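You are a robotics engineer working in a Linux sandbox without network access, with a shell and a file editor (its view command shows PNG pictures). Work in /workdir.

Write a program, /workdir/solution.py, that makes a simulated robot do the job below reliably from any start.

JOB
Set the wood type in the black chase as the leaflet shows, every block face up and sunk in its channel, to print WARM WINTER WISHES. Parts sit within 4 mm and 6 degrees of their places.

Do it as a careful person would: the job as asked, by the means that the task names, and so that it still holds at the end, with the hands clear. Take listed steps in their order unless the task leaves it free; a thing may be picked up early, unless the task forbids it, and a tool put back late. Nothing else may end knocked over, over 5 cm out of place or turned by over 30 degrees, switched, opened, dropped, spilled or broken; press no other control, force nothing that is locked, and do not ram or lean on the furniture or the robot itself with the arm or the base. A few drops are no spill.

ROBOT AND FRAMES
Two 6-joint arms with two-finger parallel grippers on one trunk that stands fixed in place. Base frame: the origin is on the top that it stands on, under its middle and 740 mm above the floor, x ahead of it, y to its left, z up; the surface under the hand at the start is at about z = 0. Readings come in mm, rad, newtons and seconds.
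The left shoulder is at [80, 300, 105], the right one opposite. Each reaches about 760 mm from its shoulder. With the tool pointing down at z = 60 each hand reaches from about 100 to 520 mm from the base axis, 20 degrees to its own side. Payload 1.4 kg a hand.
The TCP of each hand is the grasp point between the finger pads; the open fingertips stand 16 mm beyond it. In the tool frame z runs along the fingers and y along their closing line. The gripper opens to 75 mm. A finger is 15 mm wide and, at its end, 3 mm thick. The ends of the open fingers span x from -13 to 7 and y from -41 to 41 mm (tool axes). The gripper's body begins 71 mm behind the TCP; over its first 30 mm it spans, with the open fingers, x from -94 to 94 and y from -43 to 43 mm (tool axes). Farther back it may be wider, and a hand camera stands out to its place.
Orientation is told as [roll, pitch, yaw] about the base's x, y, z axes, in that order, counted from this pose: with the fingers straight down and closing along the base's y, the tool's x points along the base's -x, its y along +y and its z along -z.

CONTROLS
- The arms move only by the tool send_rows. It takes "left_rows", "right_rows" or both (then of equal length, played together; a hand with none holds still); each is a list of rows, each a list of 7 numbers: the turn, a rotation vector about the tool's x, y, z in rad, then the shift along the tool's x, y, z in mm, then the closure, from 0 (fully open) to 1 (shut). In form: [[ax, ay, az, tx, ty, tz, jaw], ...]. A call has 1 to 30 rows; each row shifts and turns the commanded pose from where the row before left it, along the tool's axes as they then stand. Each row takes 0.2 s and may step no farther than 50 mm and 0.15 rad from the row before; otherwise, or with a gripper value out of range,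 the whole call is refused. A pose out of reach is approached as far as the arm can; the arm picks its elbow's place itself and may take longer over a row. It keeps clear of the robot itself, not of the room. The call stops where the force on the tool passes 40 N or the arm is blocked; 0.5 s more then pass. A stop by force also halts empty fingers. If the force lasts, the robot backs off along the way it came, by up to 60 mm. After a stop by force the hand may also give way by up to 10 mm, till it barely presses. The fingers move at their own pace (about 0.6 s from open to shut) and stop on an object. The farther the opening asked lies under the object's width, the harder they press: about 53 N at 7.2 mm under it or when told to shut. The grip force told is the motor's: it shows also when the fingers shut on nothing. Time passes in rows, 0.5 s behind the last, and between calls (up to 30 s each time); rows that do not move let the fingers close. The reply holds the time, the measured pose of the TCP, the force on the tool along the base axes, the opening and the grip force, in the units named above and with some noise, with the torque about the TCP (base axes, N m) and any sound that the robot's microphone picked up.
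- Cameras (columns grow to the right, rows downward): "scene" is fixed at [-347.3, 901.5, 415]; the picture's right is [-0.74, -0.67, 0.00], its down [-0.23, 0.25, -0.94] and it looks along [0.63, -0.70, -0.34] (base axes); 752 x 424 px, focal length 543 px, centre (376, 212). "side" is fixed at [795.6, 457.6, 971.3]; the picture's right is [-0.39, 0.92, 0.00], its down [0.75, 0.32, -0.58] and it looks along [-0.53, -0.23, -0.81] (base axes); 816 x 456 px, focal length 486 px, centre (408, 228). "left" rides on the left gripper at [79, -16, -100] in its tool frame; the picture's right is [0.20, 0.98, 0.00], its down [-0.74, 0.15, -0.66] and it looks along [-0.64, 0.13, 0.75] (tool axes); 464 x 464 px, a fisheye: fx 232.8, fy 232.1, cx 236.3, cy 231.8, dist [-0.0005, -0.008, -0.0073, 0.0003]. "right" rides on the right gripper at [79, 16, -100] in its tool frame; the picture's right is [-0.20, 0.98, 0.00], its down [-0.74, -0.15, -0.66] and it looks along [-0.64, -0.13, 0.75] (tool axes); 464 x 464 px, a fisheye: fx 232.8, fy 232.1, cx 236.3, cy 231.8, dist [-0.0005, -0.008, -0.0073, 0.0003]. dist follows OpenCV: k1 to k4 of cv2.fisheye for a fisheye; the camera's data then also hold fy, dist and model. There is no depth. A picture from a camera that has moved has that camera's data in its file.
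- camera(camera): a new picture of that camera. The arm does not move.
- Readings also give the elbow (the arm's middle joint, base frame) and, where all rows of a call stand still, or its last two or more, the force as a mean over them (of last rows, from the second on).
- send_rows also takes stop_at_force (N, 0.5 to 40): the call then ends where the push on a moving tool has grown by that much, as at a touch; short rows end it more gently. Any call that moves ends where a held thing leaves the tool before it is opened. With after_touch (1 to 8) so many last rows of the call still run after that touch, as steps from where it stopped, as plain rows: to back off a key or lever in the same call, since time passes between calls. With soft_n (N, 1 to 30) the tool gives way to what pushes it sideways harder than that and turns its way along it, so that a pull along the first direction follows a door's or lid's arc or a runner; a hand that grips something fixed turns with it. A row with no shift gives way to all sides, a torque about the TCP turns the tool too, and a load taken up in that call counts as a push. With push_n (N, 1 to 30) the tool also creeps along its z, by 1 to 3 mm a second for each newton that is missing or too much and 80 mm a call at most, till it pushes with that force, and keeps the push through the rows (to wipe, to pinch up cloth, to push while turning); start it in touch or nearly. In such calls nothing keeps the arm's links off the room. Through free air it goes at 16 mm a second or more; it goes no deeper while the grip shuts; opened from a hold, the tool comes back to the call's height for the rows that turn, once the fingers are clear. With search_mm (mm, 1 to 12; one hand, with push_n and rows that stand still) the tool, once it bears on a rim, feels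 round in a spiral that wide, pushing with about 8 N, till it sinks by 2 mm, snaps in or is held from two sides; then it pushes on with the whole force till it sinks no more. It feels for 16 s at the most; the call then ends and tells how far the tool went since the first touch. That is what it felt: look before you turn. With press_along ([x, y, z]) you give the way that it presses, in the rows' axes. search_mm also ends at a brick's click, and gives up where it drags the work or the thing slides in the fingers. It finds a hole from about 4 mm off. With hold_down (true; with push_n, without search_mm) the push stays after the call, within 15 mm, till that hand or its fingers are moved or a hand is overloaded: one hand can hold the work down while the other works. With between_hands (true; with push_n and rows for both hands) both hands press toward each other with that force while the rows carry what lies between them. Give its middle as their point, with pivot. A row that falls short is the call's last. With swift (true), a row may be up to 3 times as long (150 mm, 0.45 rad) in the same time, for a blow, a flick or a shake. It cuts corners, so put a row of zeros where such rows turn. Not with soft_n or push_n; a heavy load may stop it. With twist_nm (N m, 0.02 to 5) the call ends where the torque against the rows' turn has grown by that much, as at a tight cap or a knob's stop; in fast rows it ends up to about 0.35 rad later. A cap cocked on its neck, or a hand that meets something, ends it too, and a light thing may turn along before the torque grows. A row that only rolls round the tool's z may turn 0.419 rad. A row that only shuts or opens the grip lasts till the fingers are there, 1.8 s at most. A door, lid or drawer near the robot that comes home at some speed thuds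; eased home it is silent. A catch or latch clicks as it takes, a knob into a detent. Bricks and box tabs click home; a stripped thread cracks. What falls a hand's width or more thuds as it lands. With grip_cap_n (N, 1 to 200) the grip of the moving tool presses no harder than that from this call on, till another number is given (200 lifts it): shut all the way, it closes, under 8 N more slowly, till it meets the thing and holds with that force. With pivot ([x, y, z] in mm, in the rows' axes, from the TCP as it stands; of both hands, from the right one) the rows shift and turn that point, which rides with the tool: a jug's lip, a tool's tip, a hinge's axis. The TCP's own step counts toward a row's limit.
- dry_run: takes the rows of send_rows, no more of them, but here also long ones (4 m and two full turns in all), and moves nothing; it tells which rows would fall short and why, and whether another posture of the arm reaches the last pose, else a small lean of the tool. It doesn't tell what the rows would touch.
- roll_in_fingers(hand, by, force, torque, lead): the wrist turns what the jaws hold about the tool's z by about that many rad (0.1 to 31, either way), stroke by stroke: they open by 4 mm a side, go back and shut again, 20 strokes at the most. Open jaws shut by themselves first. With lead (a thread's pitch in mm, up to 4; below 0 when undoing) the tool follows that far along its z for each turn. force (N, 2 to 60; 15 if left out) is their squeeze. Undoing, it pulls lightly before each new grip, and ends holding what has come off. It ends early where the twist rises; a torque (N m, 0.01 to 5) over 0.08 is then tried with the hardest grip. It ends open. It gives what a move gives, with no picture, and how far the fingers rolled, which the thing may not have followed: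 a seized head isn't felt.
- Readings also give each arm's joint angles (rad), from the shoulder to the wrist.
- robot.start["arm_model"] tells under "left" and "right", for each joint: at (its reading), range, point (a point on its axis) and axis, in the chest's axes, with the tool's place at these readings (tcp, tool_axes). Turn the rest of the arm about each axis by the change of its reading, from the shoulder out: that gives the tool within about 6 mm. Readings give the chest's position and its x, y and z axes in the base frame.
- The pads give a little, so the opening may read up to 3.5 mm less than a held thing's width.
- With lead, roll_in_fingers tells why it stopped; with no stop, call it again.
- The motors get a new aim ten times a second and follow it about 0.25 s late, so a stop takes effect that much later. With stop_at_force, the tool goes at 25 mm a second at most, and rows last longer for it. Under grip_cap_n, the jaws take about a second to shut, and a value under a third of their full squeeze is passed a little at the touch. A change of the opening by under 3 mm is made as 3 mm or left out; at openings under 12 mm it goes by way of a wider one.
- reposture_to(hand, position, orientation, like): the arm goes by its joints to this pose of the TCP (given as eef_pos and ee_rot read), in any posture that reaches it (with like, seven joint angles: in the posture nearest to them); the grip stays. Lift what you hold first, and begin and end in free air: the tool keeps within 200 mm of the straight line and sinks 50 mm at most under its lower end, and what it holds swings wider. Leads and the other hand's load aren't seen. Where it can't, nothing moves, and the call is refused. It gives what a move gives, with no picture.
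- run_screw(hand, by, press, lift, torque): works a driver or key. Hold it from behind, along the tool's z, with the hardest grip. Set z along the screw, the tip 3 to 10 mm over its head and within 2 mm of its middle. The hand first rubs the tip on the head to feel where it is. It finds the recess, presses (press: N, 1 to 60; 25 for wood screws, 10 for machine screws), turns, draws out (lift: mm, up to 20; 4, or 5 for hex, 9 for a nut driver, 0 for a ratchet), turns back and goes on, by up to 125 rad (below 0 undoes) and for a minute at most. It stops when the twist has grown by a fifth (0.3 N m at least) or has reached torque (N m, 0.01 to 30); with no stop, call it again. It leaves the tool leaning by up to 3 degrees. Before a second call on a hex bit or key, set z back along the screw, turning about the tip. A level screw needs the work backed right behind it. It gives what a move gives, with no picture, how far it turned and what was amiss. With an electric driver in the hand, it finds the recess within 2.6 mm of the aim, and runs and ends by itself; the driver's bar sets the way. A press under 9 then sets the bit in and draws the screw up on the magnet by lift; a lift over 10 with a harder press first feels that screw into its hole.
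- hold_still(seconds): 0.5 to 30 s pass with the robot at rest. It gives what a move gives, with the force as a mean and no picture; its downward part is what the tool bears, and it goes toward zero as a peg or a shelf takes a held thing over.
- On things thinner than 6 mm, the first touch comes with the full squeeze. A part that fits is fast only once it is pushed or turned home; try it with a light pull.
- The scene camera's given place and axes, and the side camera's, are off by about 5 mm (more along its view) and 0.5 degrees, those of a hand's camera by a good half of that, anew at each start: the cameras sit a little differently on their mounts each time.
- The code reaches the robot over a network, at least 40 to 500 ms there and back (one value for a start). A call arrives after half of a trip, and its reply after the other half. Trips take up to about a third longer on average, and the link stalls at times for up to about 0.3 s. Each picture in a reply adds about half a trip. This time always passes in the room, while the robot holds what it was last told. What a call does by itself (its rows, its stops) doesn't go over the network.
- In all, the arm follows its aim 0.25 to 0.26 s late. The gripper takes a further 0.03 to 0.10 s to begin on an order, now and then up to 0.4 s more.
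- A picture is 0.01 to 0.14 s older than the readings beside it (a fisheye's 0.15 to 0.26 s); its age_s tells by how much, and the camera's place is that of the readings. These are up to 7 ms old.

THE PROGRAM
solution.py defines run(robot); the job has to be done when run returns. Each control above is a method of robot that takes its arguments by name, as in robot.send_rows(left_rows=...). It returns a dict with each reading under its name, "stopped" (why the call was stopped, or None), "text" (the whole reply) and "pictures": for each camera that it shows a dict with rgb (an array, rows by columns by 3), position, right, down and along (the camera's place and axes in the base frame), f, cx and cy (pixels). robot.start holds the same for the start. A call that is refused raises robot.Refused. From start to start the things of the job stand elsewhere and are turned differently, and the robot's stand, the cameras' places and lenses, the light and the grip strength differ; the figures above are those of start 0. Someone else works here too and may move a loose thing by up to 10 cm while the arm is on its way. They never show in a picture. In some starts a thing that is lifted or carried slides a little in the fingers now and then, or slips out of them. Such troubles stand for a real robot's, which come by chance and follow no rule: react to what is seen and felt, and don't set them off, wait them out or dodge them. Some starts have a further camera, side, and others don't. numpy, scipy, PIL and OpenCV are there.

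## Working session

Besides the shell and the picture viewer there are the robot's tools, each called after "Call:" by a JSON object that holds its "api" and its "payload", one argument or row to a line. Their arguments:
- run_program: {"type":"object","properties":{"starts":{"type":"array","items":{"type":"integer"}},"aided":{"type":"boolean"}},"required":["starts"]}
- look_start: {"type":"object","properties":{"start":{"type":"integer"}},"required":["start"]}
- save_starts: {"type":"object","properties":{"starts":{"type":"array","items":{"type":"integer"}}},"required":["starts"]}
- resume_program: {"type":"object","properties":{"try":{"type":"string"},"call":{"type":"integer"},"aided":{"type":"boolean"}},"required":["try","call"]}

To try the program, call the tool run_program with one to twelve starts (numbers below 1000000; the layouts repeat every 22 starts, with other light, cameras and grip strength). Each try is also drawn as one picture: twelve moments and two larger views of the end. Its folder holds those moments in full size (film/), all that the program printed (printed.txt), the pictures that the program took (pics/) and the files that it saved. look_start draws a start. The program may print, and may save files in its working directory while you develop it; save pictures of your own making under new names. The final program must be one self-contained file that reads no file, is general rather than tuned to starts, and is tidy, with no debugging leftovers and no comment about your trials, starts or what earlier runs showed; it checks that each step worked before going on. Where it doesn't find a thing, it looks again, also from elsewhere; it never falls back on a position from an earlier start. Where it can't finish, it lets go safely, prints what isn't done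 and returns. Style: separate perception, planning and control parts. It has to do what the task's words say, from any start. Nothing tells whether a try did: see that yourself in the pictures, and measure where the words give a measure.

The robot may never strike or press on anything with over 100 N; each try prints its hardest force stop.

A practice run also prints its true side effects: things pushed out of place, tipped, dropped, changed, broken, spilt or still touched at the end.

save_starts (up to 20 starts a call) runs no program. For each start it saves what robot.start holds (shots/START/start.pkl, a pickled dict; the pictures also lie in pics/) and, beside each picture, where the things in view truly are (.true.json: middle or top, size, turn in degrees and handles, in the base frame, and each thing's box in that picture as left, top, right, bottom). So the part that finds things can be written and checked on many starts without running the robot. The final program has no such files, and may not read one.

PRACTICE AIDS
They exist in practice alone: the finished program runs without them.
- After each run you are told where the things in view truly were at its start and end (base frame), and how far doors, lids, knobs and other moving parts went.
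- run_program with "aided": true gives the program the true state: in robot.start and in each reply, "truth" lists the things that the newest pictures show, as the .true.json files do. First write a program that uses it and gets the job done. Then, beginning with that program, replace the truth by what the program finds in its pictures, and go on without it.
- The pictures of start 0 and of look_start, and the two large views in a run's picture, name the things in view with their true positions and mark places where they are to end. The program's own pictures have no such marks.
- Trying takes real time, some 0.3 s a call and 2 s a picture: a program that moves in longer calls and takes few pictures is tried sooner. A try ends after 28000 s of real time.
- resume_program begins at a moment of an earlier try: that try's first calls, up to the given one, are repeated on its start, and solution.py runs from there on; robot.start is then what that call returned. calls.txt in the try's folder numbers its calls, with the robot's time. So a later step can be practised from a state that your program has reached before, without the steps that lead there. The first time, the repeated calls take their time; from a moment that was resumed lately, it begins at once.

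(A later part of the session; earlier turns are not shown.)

```bash
cd /workdir; cat src/g_search.py
```

```text
# ---- Searching a picture for the chase, the leaflet and blocks ----

def in_sight(view_pose, points, boxes):
    """Whether no box stands between the camera and the points."""
    free = np.ones(points.shape[:-1], bool)
    for pose, half in boxes:
        local = (points - pose[:3, 3]) @ pose[:3, :3]
        enter, leave = box_crossing(local, (inv(pose) @ view_pose)[:3, 3] - local, -half, half)
        free &= (enter > leave) | (leave < 0) | (enter > 1)
    return free


class Overhead:
    """A picture as if taken from straight above a level plane; rows run along x, columns along y."""

    def __init__(self, view, height, pitch, radius, boxes=()):
        self.view, self.height, self.pitch = view, height, pitch
        steps = np.arange(-radius, radius, pitch)
        self.points = np.stack(np.broadcast_arrays(view.pose[0, 3] + steps[:, None], view.pose[1, 3] + steps, height), -1)
        pixels = view.pixels(self.points)
        self.known = (sample(view.clear, pixels) > 0.99) & (np.hypot(steps[:, None], steps) < radius)
        self.known[self.known] = in_sight(view.pose, self.points[self.known], boxes)
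        self.image = sample(blur(view.image, 0.6), pixels) + 0.02
        self.grey = self.bare = self.woody = np.zeros_like(self.known)
        self.contrast = np.zeros_like(self.image)
        grey = self.known & (norm(chroma(self.image) - chroma(np.array(TABLE_GREY)), axis=-1) < 0.06)
        if grey.sum() > 100:
            table = np.median(self.image[grey], axis=0)
            light = self.image.sum(-1) / table.sum()
            self.woody = self.known & (contrast_to(table * light[..., None], self.image)[..., 1] > 0.2) & (light > 0.3)
            self.grey = (self.known & (norm(chroma(self.image) - chroma(table), axis=-1) < 0.035) & (light > 0.5)
                         & (light < 1.45))
            self.bare = self.grey & (blur(np.float32(self.woody), 8 / pitch) < 0.02)
            weight = np.float32(self.bare)
            light = (blur(weight * light, 25 / pitch) + 0.02) / (blur(weight, 25 / pitch) + 0.02)
            self.contrast = contrast_to(table * light[..., None], self.image) * self.known[..., None]

    def on_table(self, pose, half):
        """Whether the table's grey lies round a box."""
        ring = carry(pose, spaced((half + 16) * [(1, 1, 0), (-1, 1, 0), (-1, -1, 0), (1, -1, 0)], 6, closed=True))
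        grey, known = (sample(np.float32(mask), self.cells(ring)).sum() for mask in (self.grey, self.known))
        return grey > 0.55 * known

    def cells(self, points):
        """Column and row of points of the plane."""
        return (points[..., :2] - self.points[0, 0, :2])[..., ::-1] / self.pitch

    def stencil(self, radius):
        """Offsets, in the plane, of the cells of a square template."""
        cells = int(radius / self.pitch)
        return np.stack(np.meshgrid(*[np.arange(-cells, cells + 1) * self.pitch] * 2, indexing="ij"), -1)


def contrast_to(ground, colours):
    """How much brighter, yellower and redder than the ground colours are."""
    return np.float32((np.divide(colours, ground) - 1) @ np.array([[0.33, 0, 1], [0.33, 1.5, -1], [0.33, -1.5, 0]]))


def search_chase(view):
    """The best sighting of the chase anywhere in a picture, or None."""
    plan = Overhead(view, CHASE_TOP, 3, 480)
    warm, red = np.clip(plan.contrast[..., 1] / 0.5, 0, 1), np.clip(plan.contrast[..., 2] / 0.4 - 1, 0, 1)
    warm = np.float32((warm - 0.3) * plan.known)
    guesses = []
    for angle in np.radians(np.arange(-24, 25, 3)):
        x, y = np.moveaxis(plan.stencil(160) @ turn(Z, angle)[:2, :2], -1, 0)
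        inside = (np.abs(x) < CHASE_OUTSIDE[X]) & (np.abs(y) < CHASE_OUTSIDE[Y])
        rails = sum((np.abs(x) > low) & (np.abs(x) < high) for low, high in RAILS) * (np.abs(y) < CHASE_INSIDE[Y])
        mark = (x > RED_MARK[0]) & (x < RED_MARK[1]) & (np.abs(y) < RED_MARK[2])
        score = (cv2.filter2D(warm, -1, np.float32(rails - 0.3 * inside), borderType=cv2.BORDER_CONSTANT)
                 + cv2.filter2D(red, -1, np.float32(3 * mark), borderType=cv2.BORDER_CONSTANT))
        guesses.append((score.max(), angle, plan.points.reshape(-1, 3)[score.argmax()]))
    _, angle, place = max(guesses, key=lambda guess: guess[0])
    spacing = RAILS[1][0] - RAILS[0][0]
    found = [sight_chase(view, shift(*place) @ turn(Z, angle) @ shift(k * spacing), reaches=(14, 12, 9, 6, 4, 3))
             for k in (-1, 0, 1)]
    return min((sighting for sighting in found if sighting and sighting.share > 0.4 and sighting.misfit < 0.15),
               key=lambda sighting: sighting.misfit, default=None)


def search_leaflet(views, chase):
    """The pose of the leaflet behind the chase, from the white margin at its foot and sides, or None."""
    sheet, rim = turn(Y, LEAFLET_LEAN), 4
    across, up = np.linspace(-0.95, 0.95, 24) * LEAFLET_HALF_WIDTH, np.linspace(6, 110, 12)
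    inner = [carry(sheet, [(0, y, rim) for y in across] + [(0, s * (LEAFLET_HALF_WIDTH - rim), z) for s in (1, -1) for z in up])]
    outer = [[(-rim, y, 0) for y in across], carry(sheet, [(0, s * (LEAFLET_HALF_WIDTH + rim), z) for s in (1, -1) for z in up])]
    points = np.vstack(inner + outer)
    whiteness = [np.float32(np.log(view.image.min(-1) + 0.02)) for view in views]
    best = np.array([CHASE_OUTSIDE[X] + 45, 0, 0])
    for reach in ((45, 80, 0.15), (8, 12, 0.03)):
        trials = best + np.stack(np.meshgrid(*[np.linspace(-r, r, 19) for r in reach]), -1).reshape(-1, 3)
        poses = levelled(chase, 0) @ shift(trials[:, 0], trials[:, 1]) @ turn(Z, trials[:, 2])
        placed = carry(poses, points).reshape(len(trials), 2, -1, 3)
        step, count = 0, 0
        for view, white in zip(views, whiteness):
            pixels = view.pixels(placed)
            seen = sample(view.clear, pixels).min(1) > 0.99
            step = step + seen * np.clip(-np.diff(sample(white, pixels), axis=1)[:, 0] / 0.3, -1, 1)
            count = count + seen
        score = (step / (count + 0.5)).mean(1)
        best = trials[score.argmax()]
    return poses[score.argmax()] if score.max() > 0.4 else None


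class LetterStencils:
    """The letters and the star at all headings, as they stand out from the table in an Overhead, at several slants."""

    PITCH, CELLS, REACH = 2.0, 17, 12  # a cell's size; in cells, half a stencil and how far round it is tried
    HEIGHT, EYE, SLANTS = TYPE_HEIGHT - 1, 200.0, np.array([0.1, 0.35, 0.6, 0.85, 1.1])

    def __init__(self):
        self.kinds = [(sort, angle) for sort in SORTS.values() if not sort.is_border for angle in
                      np.radians(np.arange(0, 180 if sort.name in EITHER_WAY_UP + NEARLY_EITHER_WAY_UP else 360, 12))]
        self.stencils = [np.array([self.draw(sort, angle, slant).ravel() for sort, angle in self.kinds])
                         for slant in self.SLANTS]

    def project(self, points):
        return points[..., 1::-1] * (self.EYE / self.PITCH) / -points[..., 2:]

    def draw(self, sort, angle, slant):
        pose = shift(slant * self.EYE, 0, TYPE_HEIGHT / 2 - self.HEIGHT - self.EYE) @ turn(Z, angle)
        corner = np.array([0, slant * (self.EYE - self.HEIGHT / 2) / self.PITCH]) - self.CELLS
        cover = blur(sort.draw(self, pose, corner, np.full(2, 2 * self.CELLS + 1)), 0.7)
        stencil = cover @ contrast_to(TABLE_GREY, sort.colours) * 0.8
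        return stencil - stencil.mean((0, 1)) * (1, 0, 0)

    def guesses(self, plan, wanted):
        """For each place that looks like a block, the likeliest poses of each sort."""
        wood, groups = blur(np.float32(plan.woody & wanted), 8 / plan.pitch), []
        while wood.max() > 0.06 and len(groups) < 30:
            place = plan.points.reshape(-1, 3)[wood.argmax()]
            group = self.guesses_at(plan, place)
            wood[norm(plan.points - place, axis=-1) < 20] = 0
            if group and all(norm((group[0][1] - other[0][1])[:2, 3]) > 15 for other in groups):
                wood[box_distance(plan.points, group[0][1], group[0][0].half) < 22] = 0
                groups.append(group)
        return groups

    def guesses_at(self, plan, place):
        ray = place - plan.view.pose[:3, 3]
        level = np.abs(self.SLANTS - np.hypot(*ray[:2]) / -ray[Z]).argmin()
        frame = shift(*place) @ turn(Z, np.arctan2(ray[Y], ray[X]))
        steps = np.arange(-self.CELLS - self.REACH, self.CELLS + self.REACH + 1) * self.PITCH
        points = carry(frame, np.stack(np.broadcast_arrays(steps[:, None], steps, 0), -1))
        patches = np.lib.stride_tricks.sliding_window_view(sample(plan.contrast, plan.cells(points)),
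                                                           (2 * self.CELLS + 1,) * 2 + (3,))
        stencils = np.float32(self.stencils[level])
        score = 2 * patches.reshape(-1, stencils.shape[1]) @ stencils.T - (stencils ** 2).sum(1)
        if score.max() < 2:
            return []
        middles = points[self.CELLS:-self.CELLS, self.CELLS:-self.CELLS].reshape(-1, 3)
        middles = middles + frame[:3, X] * self.SLANTS[level] * self.HEIGHT / 2 - (0, 0, self.HEIGHT - TYPE_HEIGHT / 2)
        score[norm(middles - middles[score.max(1).argmax()], axis=1) > 14] = -np.inf
        group = []
        for kind in np.argsort(-score.max(0)):
            sort, angle = self.kinds[kind]
            pose = shift(*middles[score[:, kind].argmax()]) @ turn(Z, heading(frame) + angle)
            tried = [other for other_sort, other in group if other_sort is sort]
            if len(tried) < 2 and all(pose[:3, X] @ other[:3, X] < 0.8 for other in tried):
                group.append((sort, pose))
        return group[:8]


STENCILS = LetterStencils()


def greenness(colours):
    """1 for the diamonds' green, 0 for wood, ink and table."""
    return np.clip((chroma(colours) @ (-1, 1, 0) - 0.04) / 0.05, 0, 1)


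def border_guesses(plan, wanted):
    """For each row of green diamonds, the pose of a border."""
    green = (greenness(plan.image) > 0.5) & wanted & plan.known & (blur(np.float32(plan.woody), 2) > 0.03)
    count, labels = cv2.connectedComponents(cv2.dilate(np.uint8(green), np.ones((6, 6))))
    groups = []
    for label in range(1, count):
        points = plan.points[(labels == label) & green][:, :2]
        if len(points) > 30:
            middle = points.mean(0)
            along = np.linalg.svd(points - middle, full_matrices=False)[2][0]
            phase = np.angle(np.exp(2j * np.pi * ((points - middle) @ along) / DIAMOND_PITCH).sum())
            pose = (shift(*middle + along * phase / (2 * np.pi) * DIAMOND_PITCH, TYPE_HEIGHT / 2)
                    @ turn(Z, np.arctan2(along[1], along[0])))
            groups.append([(SORTS["="], count_diamonds(plan.view, pose)[0])])
    return groups


def count_diamonds(view, pose):
    """A border's pose moved by whole diamonds to where its row ends, and whether an end shows."""
    places, shifts = np.arange(-12, 13), np.array(sorted(range(-6, 7), key=abs))
    points = carry(pose, [(place * DIAMOND_PITCH, 0, TYPE_HEIGHT / 2) for place in places])
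    steep = (points - view.pose[:3, 3]) @ -pose[:3, Z] > 0.45 * norm(points - view.pose[:3, 3], axis=1)
    present = (greenness(sample(blur(view.image, 1), view.pixels(points))) - 0.5) * view.shows(points) * steep
    score = np.where(np.abs(places - shifts[:, None]) <= 5, 1, -1) @ present - 0.03 * np.abs(shifts)
    return pose @ shift(shifts[score.argmax()] * DIAMOND_PITCH), np.diff(np.sort(score)[-2:])[0] > 0.6


FINE_FIT, GOOD_FIT, POOR_FIT, SHADED_FIT = 0.1, 0.15, 0.22, 0.28
LYING = (5, 5, 4, 0.03, 0.03, 0.15)  # leeway for a block that lies flat


def identify(view, guesses, on_table=True):
    """The sighting that fits best of these sorts and poses, or None, and whether it leaves no doubt of the sort."""
    found = []
    for rounds, keep in (((2.0, 1.5, 1.0), 4), ((0.7, 0), 4)):
        found = [fit_block(view, sort, pose, LYING, on_table, rounds) for sort, pose in guesses]
        found = sorted((sighting for sighting in found if sighting), key=lambda sighting: sighting.misfit)[:keep]
        guesses = [(sighting.sort, sighting.pose) for sighting in found]
    if not found or found[0].misfit > 1.5 * POOR_FIT:
        return None, False
    best = sight_block(view, found[0].sort, found[0].pose, on_table)
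    if best is None:
        return None, False
    rival = min((other.misfit for other in found if other.sort is not best.sort), default=1)
    enough = count_diamonds(view, best.pose)[1] if best.sort.is_border else best.share > 0.7
    return best, best.misfit < GOOD_FIT and enough and rival > 1.25 * best.misfit


def sight_block(view, sort, guess, on_table=True, leeway=LYING):
    """Sighting of a block of this sort near a guessed pose, the right way up if that is a close call, or None."""
    found = fit_block(view, sort, guess, leeway, on_table)
    if found and sort.is_border:
        found = fit_block(view, sort, count_diamonds(view, found.pose)[0], leeway, on_table, (0.7, 0, 0))
    if found and on_table and sort.name in NEARLY_EITHER_WAY_UP:
        other = fit_block(view, sort, found.pose @ turn(Z, np.pi), leeway, on_table, (0.7, 0, 0))
        found = other if other and other.misfit < 0.97 * found.misfit else found
    return found if found and found.misfit < (POOR_FIT if on_table else SHADED_FIT) and found.share > 0.3 else None


def sight_loosely(view, sort, guess, leeway, slips):
    """Sighting of a block off the table, or None.

    It is taken to lean as guessed, unless another lean, or a slip by one of these steps, fits clearly better.
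    """
    steady = sight_block(view, sort, guess, False, np.multiply(leeway, (1, 1, 1, 0.04, 0.04, 1)))
    poses = [guess]
    if steady is None or steady.misfit > GOOD_FIT:
        trials = [fit_block(view, sort, guess @ to_pose(np.array(slip, float)), leeway, False, CAREFUL[:6]) for slip in slips]
        poses += [trial.pose for trial in sorted(filter(None, trials), key=lambda trial: trial.misfit)[:2]]
    found = [steady] + [sight_block(view, sort, pose, False, leeway) for pose in poses]
    return min(filter(None, found), key=lambda trial: trial.misfit * (0.85 if trial is steady else 1), default=None)


def face_guesses(view, sort, height, wanted):
    """Level poses at which the face of a block of this sort may lie, at about this height; wanted tells where to look."""
    plan = Overhead(view, height, 1.5, 1.3 * (view.pose[2, 3] - height))
    face = np.zeros(np.int32(sort.half[1::-1] * 8), np.float32)
    cv2.fillPoly(face, [np.int32((outline + sort.half[:2]) * 4) for outline in sort.outlines], 1)
    face, light, known = blur(face, 4), np.log(plan.image[..., 0] + plan.image[..., 1]), np.float32(plan.known)
    best, angles = np.zeros(light.shape), np.zeros(light.shape)
    for angle in np.arange(0, np.pi * (1 if sort.name in EITHER_WAY_UP else 2), 3.5 / norm(sort.half[:2])):
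        local = plan.stencil(norm(sort.half[:2])) @ turn(Z, angle)[:2, :2]
        inside = np.float32((np.abs(local) < sort.half[:2] - 0.7).all(-1))
        ink = sample(face, (local + sort.half[:2]) * 4)
        ink = (ink - np.average(ink, weights=inside)) * inside
        count, total, squares, match = (cv2.filter2D(image * known, -1, kernel, borderType=cv2.BORDER_CONSTANT) for
                                        image, kernel in ((1, inside), (light, inside), (light ** 2, inside), (light, ink)))
        spread = np.maximum(squares - total ** 2 / np.maximum(count, 1), 0) + 0.01 * inside.sum()
        score = -match / np.sqrt(spread) / norm(ink) * (count > 0.9 * inside.sum())
        best, angles = np.maximum(best, score), np.where(score > best, angle, angles)
    best, guesses = best * wanted(plan.points), []
    while best.max() > 0.35 and len(guesses) < 5:
        place = plan.points.reshape(-1, 3)[best.argmax()]
        guesses.append(shift(*place) @ turn(Z, angles.flat[best.argmax()]) @ shift(z=-sort.half[Z]))
        best[norm(plan.points - place, axis=-1) < 8] = 0
    return guesses
```

```bash
cd /workdir; cat src/c_geometry.py src/f_calib.py; cat dev/trace.py dev/build.py dev/x1.py dev/ed.py
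```

```text
# ======================================================================================
# Geometry
# ======================================================================================

X, Y, Z = 0, 1, 2


def shift(x=0.0, y=0.0, z=0.0):
    """Translation; arrays of values give an array of poses."""
    offset = np.stack(np.broadcast_arrays(x, y, z), -1)
    pose = np.tile(np.eye(4), offset.shape[:-1] + (1, 1))
    pose[..., :3, 3] = offset
    return pose


def turn(axis, angle):
    """Rotation about a coordinate axis; an array of angles gives an array of poses."""
    pose = np.tile(np.eye(4), np.shape(angle) + (1, 1))
    i, j = (axis + 1) % 3, (axis + 2) % 3
    pose[..., i, i] = pose[..., j, j] = np.cos(angle)
    pose[..., j, i] = np.sin(angle)
    pose[..., i, j] = -np.sin(angle)
    return pose


def to_pose(step):
    """The pose of a step, which is a shift followed by a rotation vector."""
    pose = shift(*step[:3])
    pose[:3, :3] = Rotation.from_rotvec(step[3:]).as_matrix()
    return pose


def to_step(pose):
    return np.r_[pose[:3, 3], Rotation.from_matrix(pose[:3, :3]).as_rotvec()]


def carry(pose, points):
    """Points of a frame, told in the frame that its pose is given in."""
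    return np.asarray(points) @ np.swapaxes(pose[..., :3, :3], -1, -2) + pose[..., None, :3, 3]


def adjoint(pose):
    """Matrix that tells a small step of a frame as a step of the frame it is given in."""
    rotation = pose[:3, :3]
    return np.block([[rotation, np.cross(pose[:3, 3], rotation.T).T], [np.zeros((3, 3)), rotation]])


def heading(pose, axis=X):
    return np.arctan2(pose[..., 1, axis], pose[..., 0, axis])


def levelled(pose, height):
    """The upright pose at this height with the same place and heading."""
    return shift(pose[0, 3], pose[1, 3], height) @ turn(Z, heading(pose))


def blend(first, second, part):
    return first @ to_pose(part * to_step(inv(first) @ second))


def box_distance(points, pose, half):
    """Signed distance of points from a box."""
    beyond = np.abs((points - pose[:3, 3]) @ pose[:3, :3]) - half
    return norm(np.maximum(beyond, 0), axis=-1) + np.minimum(beyond.max(-1), 0)


def box_crossing(origins, directions, low, high):
    """Ray parameters at which rays enter and leave boxes that lie along the axes."""
    directions = np.where(np.abs(directions) < 1e-9, 1e-9, directions)
    a, b = (low - origins) / directions, (high - origins) / directions
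    return np.minimum(a, b).max(-1), np.maximum(a, b).min(-1)


def spaced(corners, spacing, closed=False):
    """Points along a polyline, its corners among them, no farther apart than the spacing."""
    corners = np.asarray(corners, float)
    ends = np.roll(corners, -1, 0) if closed else corners[1:]
    pieces = [np.linspace(a, b, int(norm(b - a) / spacing) + 1, endpoint=False) for a, b in zip(corners, ends)]
    return np.vstack(pieces if closed else pieces + [corners[-1:]])


class Chain:
    """Kinematics of one arm. Joints: azimuth, shoulder, elbow, wrist pitch, wrist swing, roll."""

    UPPER, FORE, BEND, WRIST = 264.0, 252.2, 0.2402, 74.1
    SHOULDER_OUT = 20.0
    TOOL = shift(44.0, 0.0, 166.1)
    LOW = np.array([-2.58, -1.536, 0.035, -1.536, -1.536, -2.059])
    HIGH = np.array([2.58, 2.059, 3.054, 1.536, 1.536, 2.059])
    AXES = ((Z, 1), (Y, 1), (Y, 1), (Y, 1), (X, -1), (Z, 1))

    def __init__(self, side):
        self.side = side
        self.root = np.array([60.0, 300.0 * side, 105.0])
        self.links = [shift(*self.root), shift(self.SHOULDER_OUT), shift(z=self.UPPER),
                      shift(-self.FORE * np.sin(self.BEND), 0, self.FORE * np.cos(self.BEND)),
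                      shift(z=self.WRIST), np.eye(4)]

    def frames(self, joints):
        """The frame behind each joint, then the tool's."""
        frames = [np.eye(4)]
        for link, (axis, sign), angle in zip(self.links, self.AXES, np.moveaxis(joints, -1, 0)):
            frames.append(frames[-1] @ link @ turn(axis, sign * angle))
        return frames[1:] + [frames[-1] @ self.TOOL]

    def tool(self, joints):
        return self.frames(joints)[-1]

    def twists(self, joints):
        """Per joint (columns), the step of the base frame that a turn of it gives the tool."""
        axes = [(frame[:3, 3], sign * frame[:3, axis]) for frame, (axis, sign) in zip(self.frames(joints), self.AXES)]
        return np.array([np.r_[np.cross(point, axis), axis] for point, axis in axes]).T

    def joints(self, tool):
        """Joint angles for poses of the tool; NaN where the arm is too short."""
        wrist = (tool @ inv(self.TOOL))[..., :3, 3] - self.root
        azimuth = np.arctan2(wrist[..., 1], wrist[..., 0])
        local = turn(Z, -azimuth) @ tool
        swing = np.arcsin(np.clip(local[..., 1, 2], -1, 1))
        pitch = np.arctan2(local[..., 0, 2], local[..., 2, 2]) % (2 * np.pi)
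        roll = heading(turn(X, swing) @ turn(Y, -pitch) @ local)
        out = np.hypot(wrist[..., 0], wrist[..., 1]) - self.SHOULDER_OUT - self.WRIST * np.sin(pitch)
        up = wrist[..., 2] - self.WRIST * np.cos(pitch)
        cosine = (out ** 2 + up ** 2 - self.UPPER ** 2 - self.FORE ** 2) / (2 * self.UPPER * self.FORE)
        elbow = np.where(np.abs(cosine) <= 1, np.arccos(np.clip(cosine, -1, 1)), np.nan)
        shoulder = np.arctan2(out, up) - np.arctan2(self.FORE * np.sin(elbow), self.UPPER + self.FORE * np.cos(elbow))
        elbow = elbow + self.BEND
        return np.stack([azimuth, shoulder, elbow, pitch - shoulder - elbow, swing, roll], -1)


# ---- What the readings mean: each arm's errors, found from the things that its camera sees ----

class ArmModel:
    """Where a hand and its camera truly are for given joint readings."""

    BASE, OFFSETS, MOUNT = slice(0, 6), slice(6, 12), slice(12, 18)
    LEEWAY = np.r_[(6.0,) * 3, (0.015,) * 3, (0.015,) * 3, (0.04,) * 3, (2.0, 2.0, 4.0), (0.005,) * 3]

    def __init__(self, side, picture, tool):
        self.side = side
        self.chain = Chain(1 if side == "left" else -1)
        self.lens = Lens(picture)
        self.told_mount = inv(tool) @ told_pose(picture)
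        self.fingers = None  # their sighting
        self.set_errors(np.zeros(len(self.LEEWAY)))

    def set_errors(self, errors):
        self.errors = errors
        self.base = shift(*self.chain.root) @ to_pose(errors[self.BASE]) @ shift(*-self.chain.root)
        self.offsets = errors[self.OFFSETS]
        self.mount = self.told_mount @ to_pose(errors[self.MOUNT])

    def tool(self, joints):
        return self.base @ self.chain.tool(joints + self.offsets)

    def camera(self, joints):
        return self.tool(joints) @ self.mount

    def joints(self, tool):
        return self.chain.joints(inv(self.base) @ tool) - self.offsets

    def twists(self, joints):
        return adjoint(self.base) @ self.chain.twists(joints + self.offsets)

    def error_twists(self, joints):
        """Per error (columns), the step of the base frame that it gives the camera."""
        return np.hstack([adjoint(self.base @ shift(*self.chain.root)), self.twists(joints),
                          adjoint(self.camera(joints))])

    def view(self, picture, opening):
        joints = self.chain.joints(told_pose(picture) @ inv(self.told_mount))
        return View(self.side, self.lens, np.float32(picture["rgb"]) / 255, self.clear_of_hand(opening), joints,
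                    self.camera(joints))

    def clear_of_hand(self, opening, for_held=False):
        """1 for the pixels in which neither the hand nor the lens's rim hides the room, or a thing between the fingers."""
        rays = self.lens.rays @ self.mount[:3, :3].T
        hidden = np.uint8((self.lens.rays[..., Z] < 0.495) | (-rays[..., X] > 1.55 * rays[..., Z]))
        for finger in finger_points(FINGER_BACK + FINGER_HEEL + FINGER_REST, opening):
            if not for_held or self.mount[1, 3] * np.sign(finger[:, Y].mean()) > opening / 2 + 2:
                outline = self.lens.project(carry(inv(self.mount), finger))
                cv2.fillConvexPoly(hidden, cv2.convexHull(np.int32(outline.round())), 1)
        rim = 5 if self.fingers else 15
        return np.float32(1 - cv2.dilate(hidden, cv2.getStructuringElement(cv2.MORPH_ELLIPSE, (rim, rim))))


def told_pose(picture):
    pose = shift(*picture["position"])
    pose[:3, :3] = Rotation.from_matrix(np.transpose([picture[axis] for axis in ("right", "down", "along")])).as_matrix()
    return pose


def calibrate(models, landmarks):
    """Adjust the arms' errors and the places of things that lie flat till they agree with all sightings."""
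    count = len(ArmModel.LEEWAY)
    span = {side: slice(i * count, (i + 1) * count) for i, side in enumerate(models)}
    first = count * len(models)
    prior = np.r_[np.tile(ArmModel.LEEWAY, len(models)), np.tile((1e3, 1e3, 10), len(landmarks))] ** -2.0
    for tolerance in (1e4, 300, 30, 15, 15):
        errors = np.concatenate([model.errors for model in models.values()] + [np.zeros(3 * len(landmarks))])
        information, pull = np.diag(prior), prior * errors
        equations = []
        for side, model in models.items():
            if model.fingers:
                jacobian = np.zeros((6, len(prior)))
                jacobian[:, span[side]][:, model.MOUNT] = -adjoint(model.mount)
                equations.append((jacobian, to_step(inv(model.mount @ model.fingers.relative)), model.fingers.covariance))
        for i, landmark in enumerate(landmarks):
            inward = adjoint(inv(landmark.pose))
            for sighting in landmark.sightings:
                model, joints = models[sighting.view.side], sighting.view.joints
                twists = inward @ model.error_twists(joints)
                jacobian = np.zeros((6, len(prior)))
                jacobian[:, span[model.side]] = -twists
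                jacobian[:, first + 3 * i:first + 3 * i + 3] = np.eye(6)[:, [0, 1, 5]]
                play = twists[:, model.OFFSETS] * 0.002
                noise = 5 * sighting.covariance + play @ play.T + np.diag([0.05] * 3 + [0] * 3)
                equations.append((jacobian, to_step(inv(model.camera(joints) @ sighting.relative) @ landmark.pose), noise))
        for jacobian, error, noise in equations:
            weight = inv(noise)
            weight /= 1 + error @ weight @ error / tolerance
            information += jacobian.T @ weight @ jacobian
            pull += jacobian.T @ weight @ error
        step = -np.linalg.solve(information, pull)
        for side, model in models.items():
            model.set_errors(model.errors + step[span[side]])
        for landmark, (x, y, angle) in zip(landmarks, step[first:].reshape(-1, 3)):
            landmark.pose = landmark.pose @ shift(x, y) @ turn(Z, angle)



# ---------------- practice-only tracing ----------------
import pickle as _pk, time as _tm, functools as _ft, traceback as _tb
np.set_printoptions(linewidth=220, suppress=True, precision=2)
_F = open("log.txt", "w"); _D = []; _S = dict(calls=0, t=0.0, pics=0, truth=None)
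def _out(*a): print("%4d %6.1f" % (_S["calls"], _S["t"]), *a, file=_F, flush=True)
def _p(T): return None if T is None else "(%.1f %.1f %.1f | %.1f %.1f %.1f)" % (*T[:3, 3], *np.degrees(Rotation.from_matrix(T[:3, :3]).as_euler("xyz")))
def _wrap(owner, name, after=None, before=None):
    f = owner[name] if isinstance(owner, dict) else getattr(owner, name)
    static = not isinstance(owner, dict) and isinstance(owner.__dict__.get(name), staticmethod)
    @_ft.wraps(f)
    def g(*a, **k):
        if before: before(*a, **k)
        r = f(*a, **k)
        if after: after(r, *a, **k)
        return r
    if isinstance(owner, dict): owner[name] = g
    else: setattr(owner, name, staticmethod(g) if static else g)
class _Robot:
    def __init__(s, r): s.r = r; s.start = r.start; s.Refused = r.Refused
    def __getattr__(s, n):
        def call(**k):
            rd = getattr(s.r, n)(**k); _S["calls"] += 1; _S["t"] = rd.get("time_s", _S["t"]); _S["last"] = rd
            if n == "camera": _S["pics"] += 1
            if rd.get("stopped") or "out of reach" in rd["text"]: _out("STOP", rd.get("stopped"), rd["text"][:300].replace("\n", " "))
            return rd
        return call
_G = globals()
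def _look(v, arm):
    v.call = _S["calls"]
    _D.append(("view", _S["calls"], arm.side, _S["last"]["pictures"][arm.side], arm.opening, arm.model.errors.copy(), _S["last"].get("truth")))
_wrap(Arm, "look", _look)
def _follow(r, arm, path, rest=1, touches=False):
    e = arm.tool[:3, 3] - arm.model.tool(path[-1])[:3, 3]
    _D.append(("move", _S["calls"], arm.side, path[-1].copy(), arm.joints.copy(), arm.command.copy(), arm.pulling.copy(), touches))
    _out("   mv", arm.side[0], len(path), arm.tool[:3, 3].round(), "err", e.round(1), ((arm.joints - path[-1]) * 1e3).round().astype(int), "F", _S["last"][arm.side + "_force"], "w", arm.opening, "T" if touches else "")
_wrap(Arm, "follow", _follow)
_wrap(Arm, "set_opening", lambda r, arm, o: _out("   open", o, arm.opening))
_wrap(_G, "search_chase", lambda r, v: _out("search_chase", r and (round(r.misfit, 2), round(r.share, 2), _p(r.pose))))
_wrap(_G, "sight_fingers", lambda r, v, m: _out("fingers", r and (round(r.misfit, 2), to_step(inv(m) @ inv(r.relative)))))
_wrap(_G, "search_leaflet", lambda r, v, c, *a: _out("leaflet", r is not None and _p(inv(c) @ r)))
_wrap(Survey, "calibrate", lambda r, s: _out("calib", _p(s.bench.chase.pose), [(m.errors * np.tile([1, 1, 1, 1e3, 1e3, 1e3], 3) * np.r_[[1] * 6, [1e3] * 3, [1] * 9]).round().astype(int) for m in s.models.values()]))
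def _study(r, b, v, m=None):
    if m is None: _out("study", "".join(k.sort.name + ("" if k.sure else "?") for k in b.blocks), "missing", "".join(s.name * n for s, n in b.missing().items()), "doubt", round(b.doubt.sum()))
_wrap(Bench, "study", _study)
_wrap(Bench, "lose", lambda r, b, k: _out("LOSE", k.sort.name, _p(k.pose)))
def _begin(r, s):
    for k in s.bench.blocks: _out("block", k.sort.name, k.sure, _p(k.pose), len(k.sightings), np.round([x.misfit for x in k.sightings], 2))
_wrap(Survey, "begin", _begin)
def _plan(T, p, slot): _out("PLAN", slot.name, T and (T.side, "set" if T.slot else "regrip", round(T.cost, 1), _p(T.block.pose), "->", _p(T.goal), "grip", _p(T.grip.approach)))
_wrap(Planner, "next_transfer", _plan)
def _sb(r, v, sort, guess, *a, **k):
    if _S.get("quiet"): return
    _out("  sight", sort.name, r and (round(r.misfit, 3), round(r.share, 2), _p(inv(guess) @ r.pose)))
    _D.append(("block", v.call if hasattr(v, "call") else _S["calls"], sort.name, r and r.relative, r and r.misfit, a, inv(v.pose) @ guess))
_wrap(_G, "sight_block", _sb)
_wrap(Bench, "study", lambda *a: _S.update(quiet=False), lambda *a: _S.update(quiet=True))
def _sc(r, v, g, *a, **k):
    if "reaches" in k: return
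    _out("  chase", r and (round(r.misfit, 2), round(r.share, 2), _p(inv(g) @ r.pose)))
    _D.append(("chase", v.call, r and r.relative, inv(v.pose) @ g, [(b.sort.name, inv(v.pose) @ b.pose) for b in (a[0] if a else [])]))
_wrap(_G, "sight_chase", _sc)
_wrap(Compositor, "bring", lambda r, s, arm, T: _out("  held", T.block.sort.name, r[1], _p(_S["hold"] @ inv(T.hold)), "nominal", _p(T.grip.hold @ inv(T.hold))), lambda s, arm, T: _S.update(hold=T.hold))
_wrap(Compositor, "inspect", lambda r, s, slot, b: _out("SET", slot.name, _p(inv(slot.pose(slot.packed)) @ inv(s.bench.chase.pose) @ b.pose)))
_wrap(Compositor, "justify", None, lambda *a: _out("JUSTIFY"))
def _proof(r, s):
    _out("PROOF", r)
    for slot in s.bench.slots: _out("  form", slot.name, slot.block and _p(inv(slot.pose()) @ inv(s.bench.chase.pose) @ slot.block.pose))
_wrap(Compositor, "proof", _proof, lambda *a: _out("PROOFING"))
_wrap(Survey, "search_again", None, lambda *a: _out("SEARCH AGAIN"))
_wrap(Compositor, "recover", None, lambda *a: _out("SETBACK", _tb.format_exc().strip().split("\n")[-1]))
_run = run
def run(robot):
    t = _tm.process_time()
    try: _run(_Robot(robot))
    except BaseException: _out(_tb.format_exc()); raise
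    finally:
        _out("END cpu", round(_tm.process_time() - t), "pics", _S["pics"]); _pk.dump(_D, open("trace.pkl", "wb"))
import glob,sys
txt=''.join(open(f).read() for f in sorted(glob.glob('/workdir/src/*.py')))
open('/workdir/dev/sol.py','w').write(txt)
if 'trace' in sys.argv: open('/workdir/solution.py','w').write(txt+open('/workdir/dev/trace.py').read()+''.join(open(a).read() for a in sys.argv[2:]))
if 'final' in sys.argv: open('/workdir/solution.py','w').write(txt)
Compositor.TRIES=6
def sub(path,a,b):
    path=path if path.startswith('/') else '/workdir/src/'+path
    s=open(path).read(); assert s.count(a)==1,(path,s.count(a),a); open(path,'w').write(s.replace(a,b))
def between(path,a,b,new):
    path='/workdir/src/'+path
    s=open(path).read(); i=s.index(a); j=s.index(b,i) if b else len(s); open(path,'w').write(s[:i]+new+s[j:])
```

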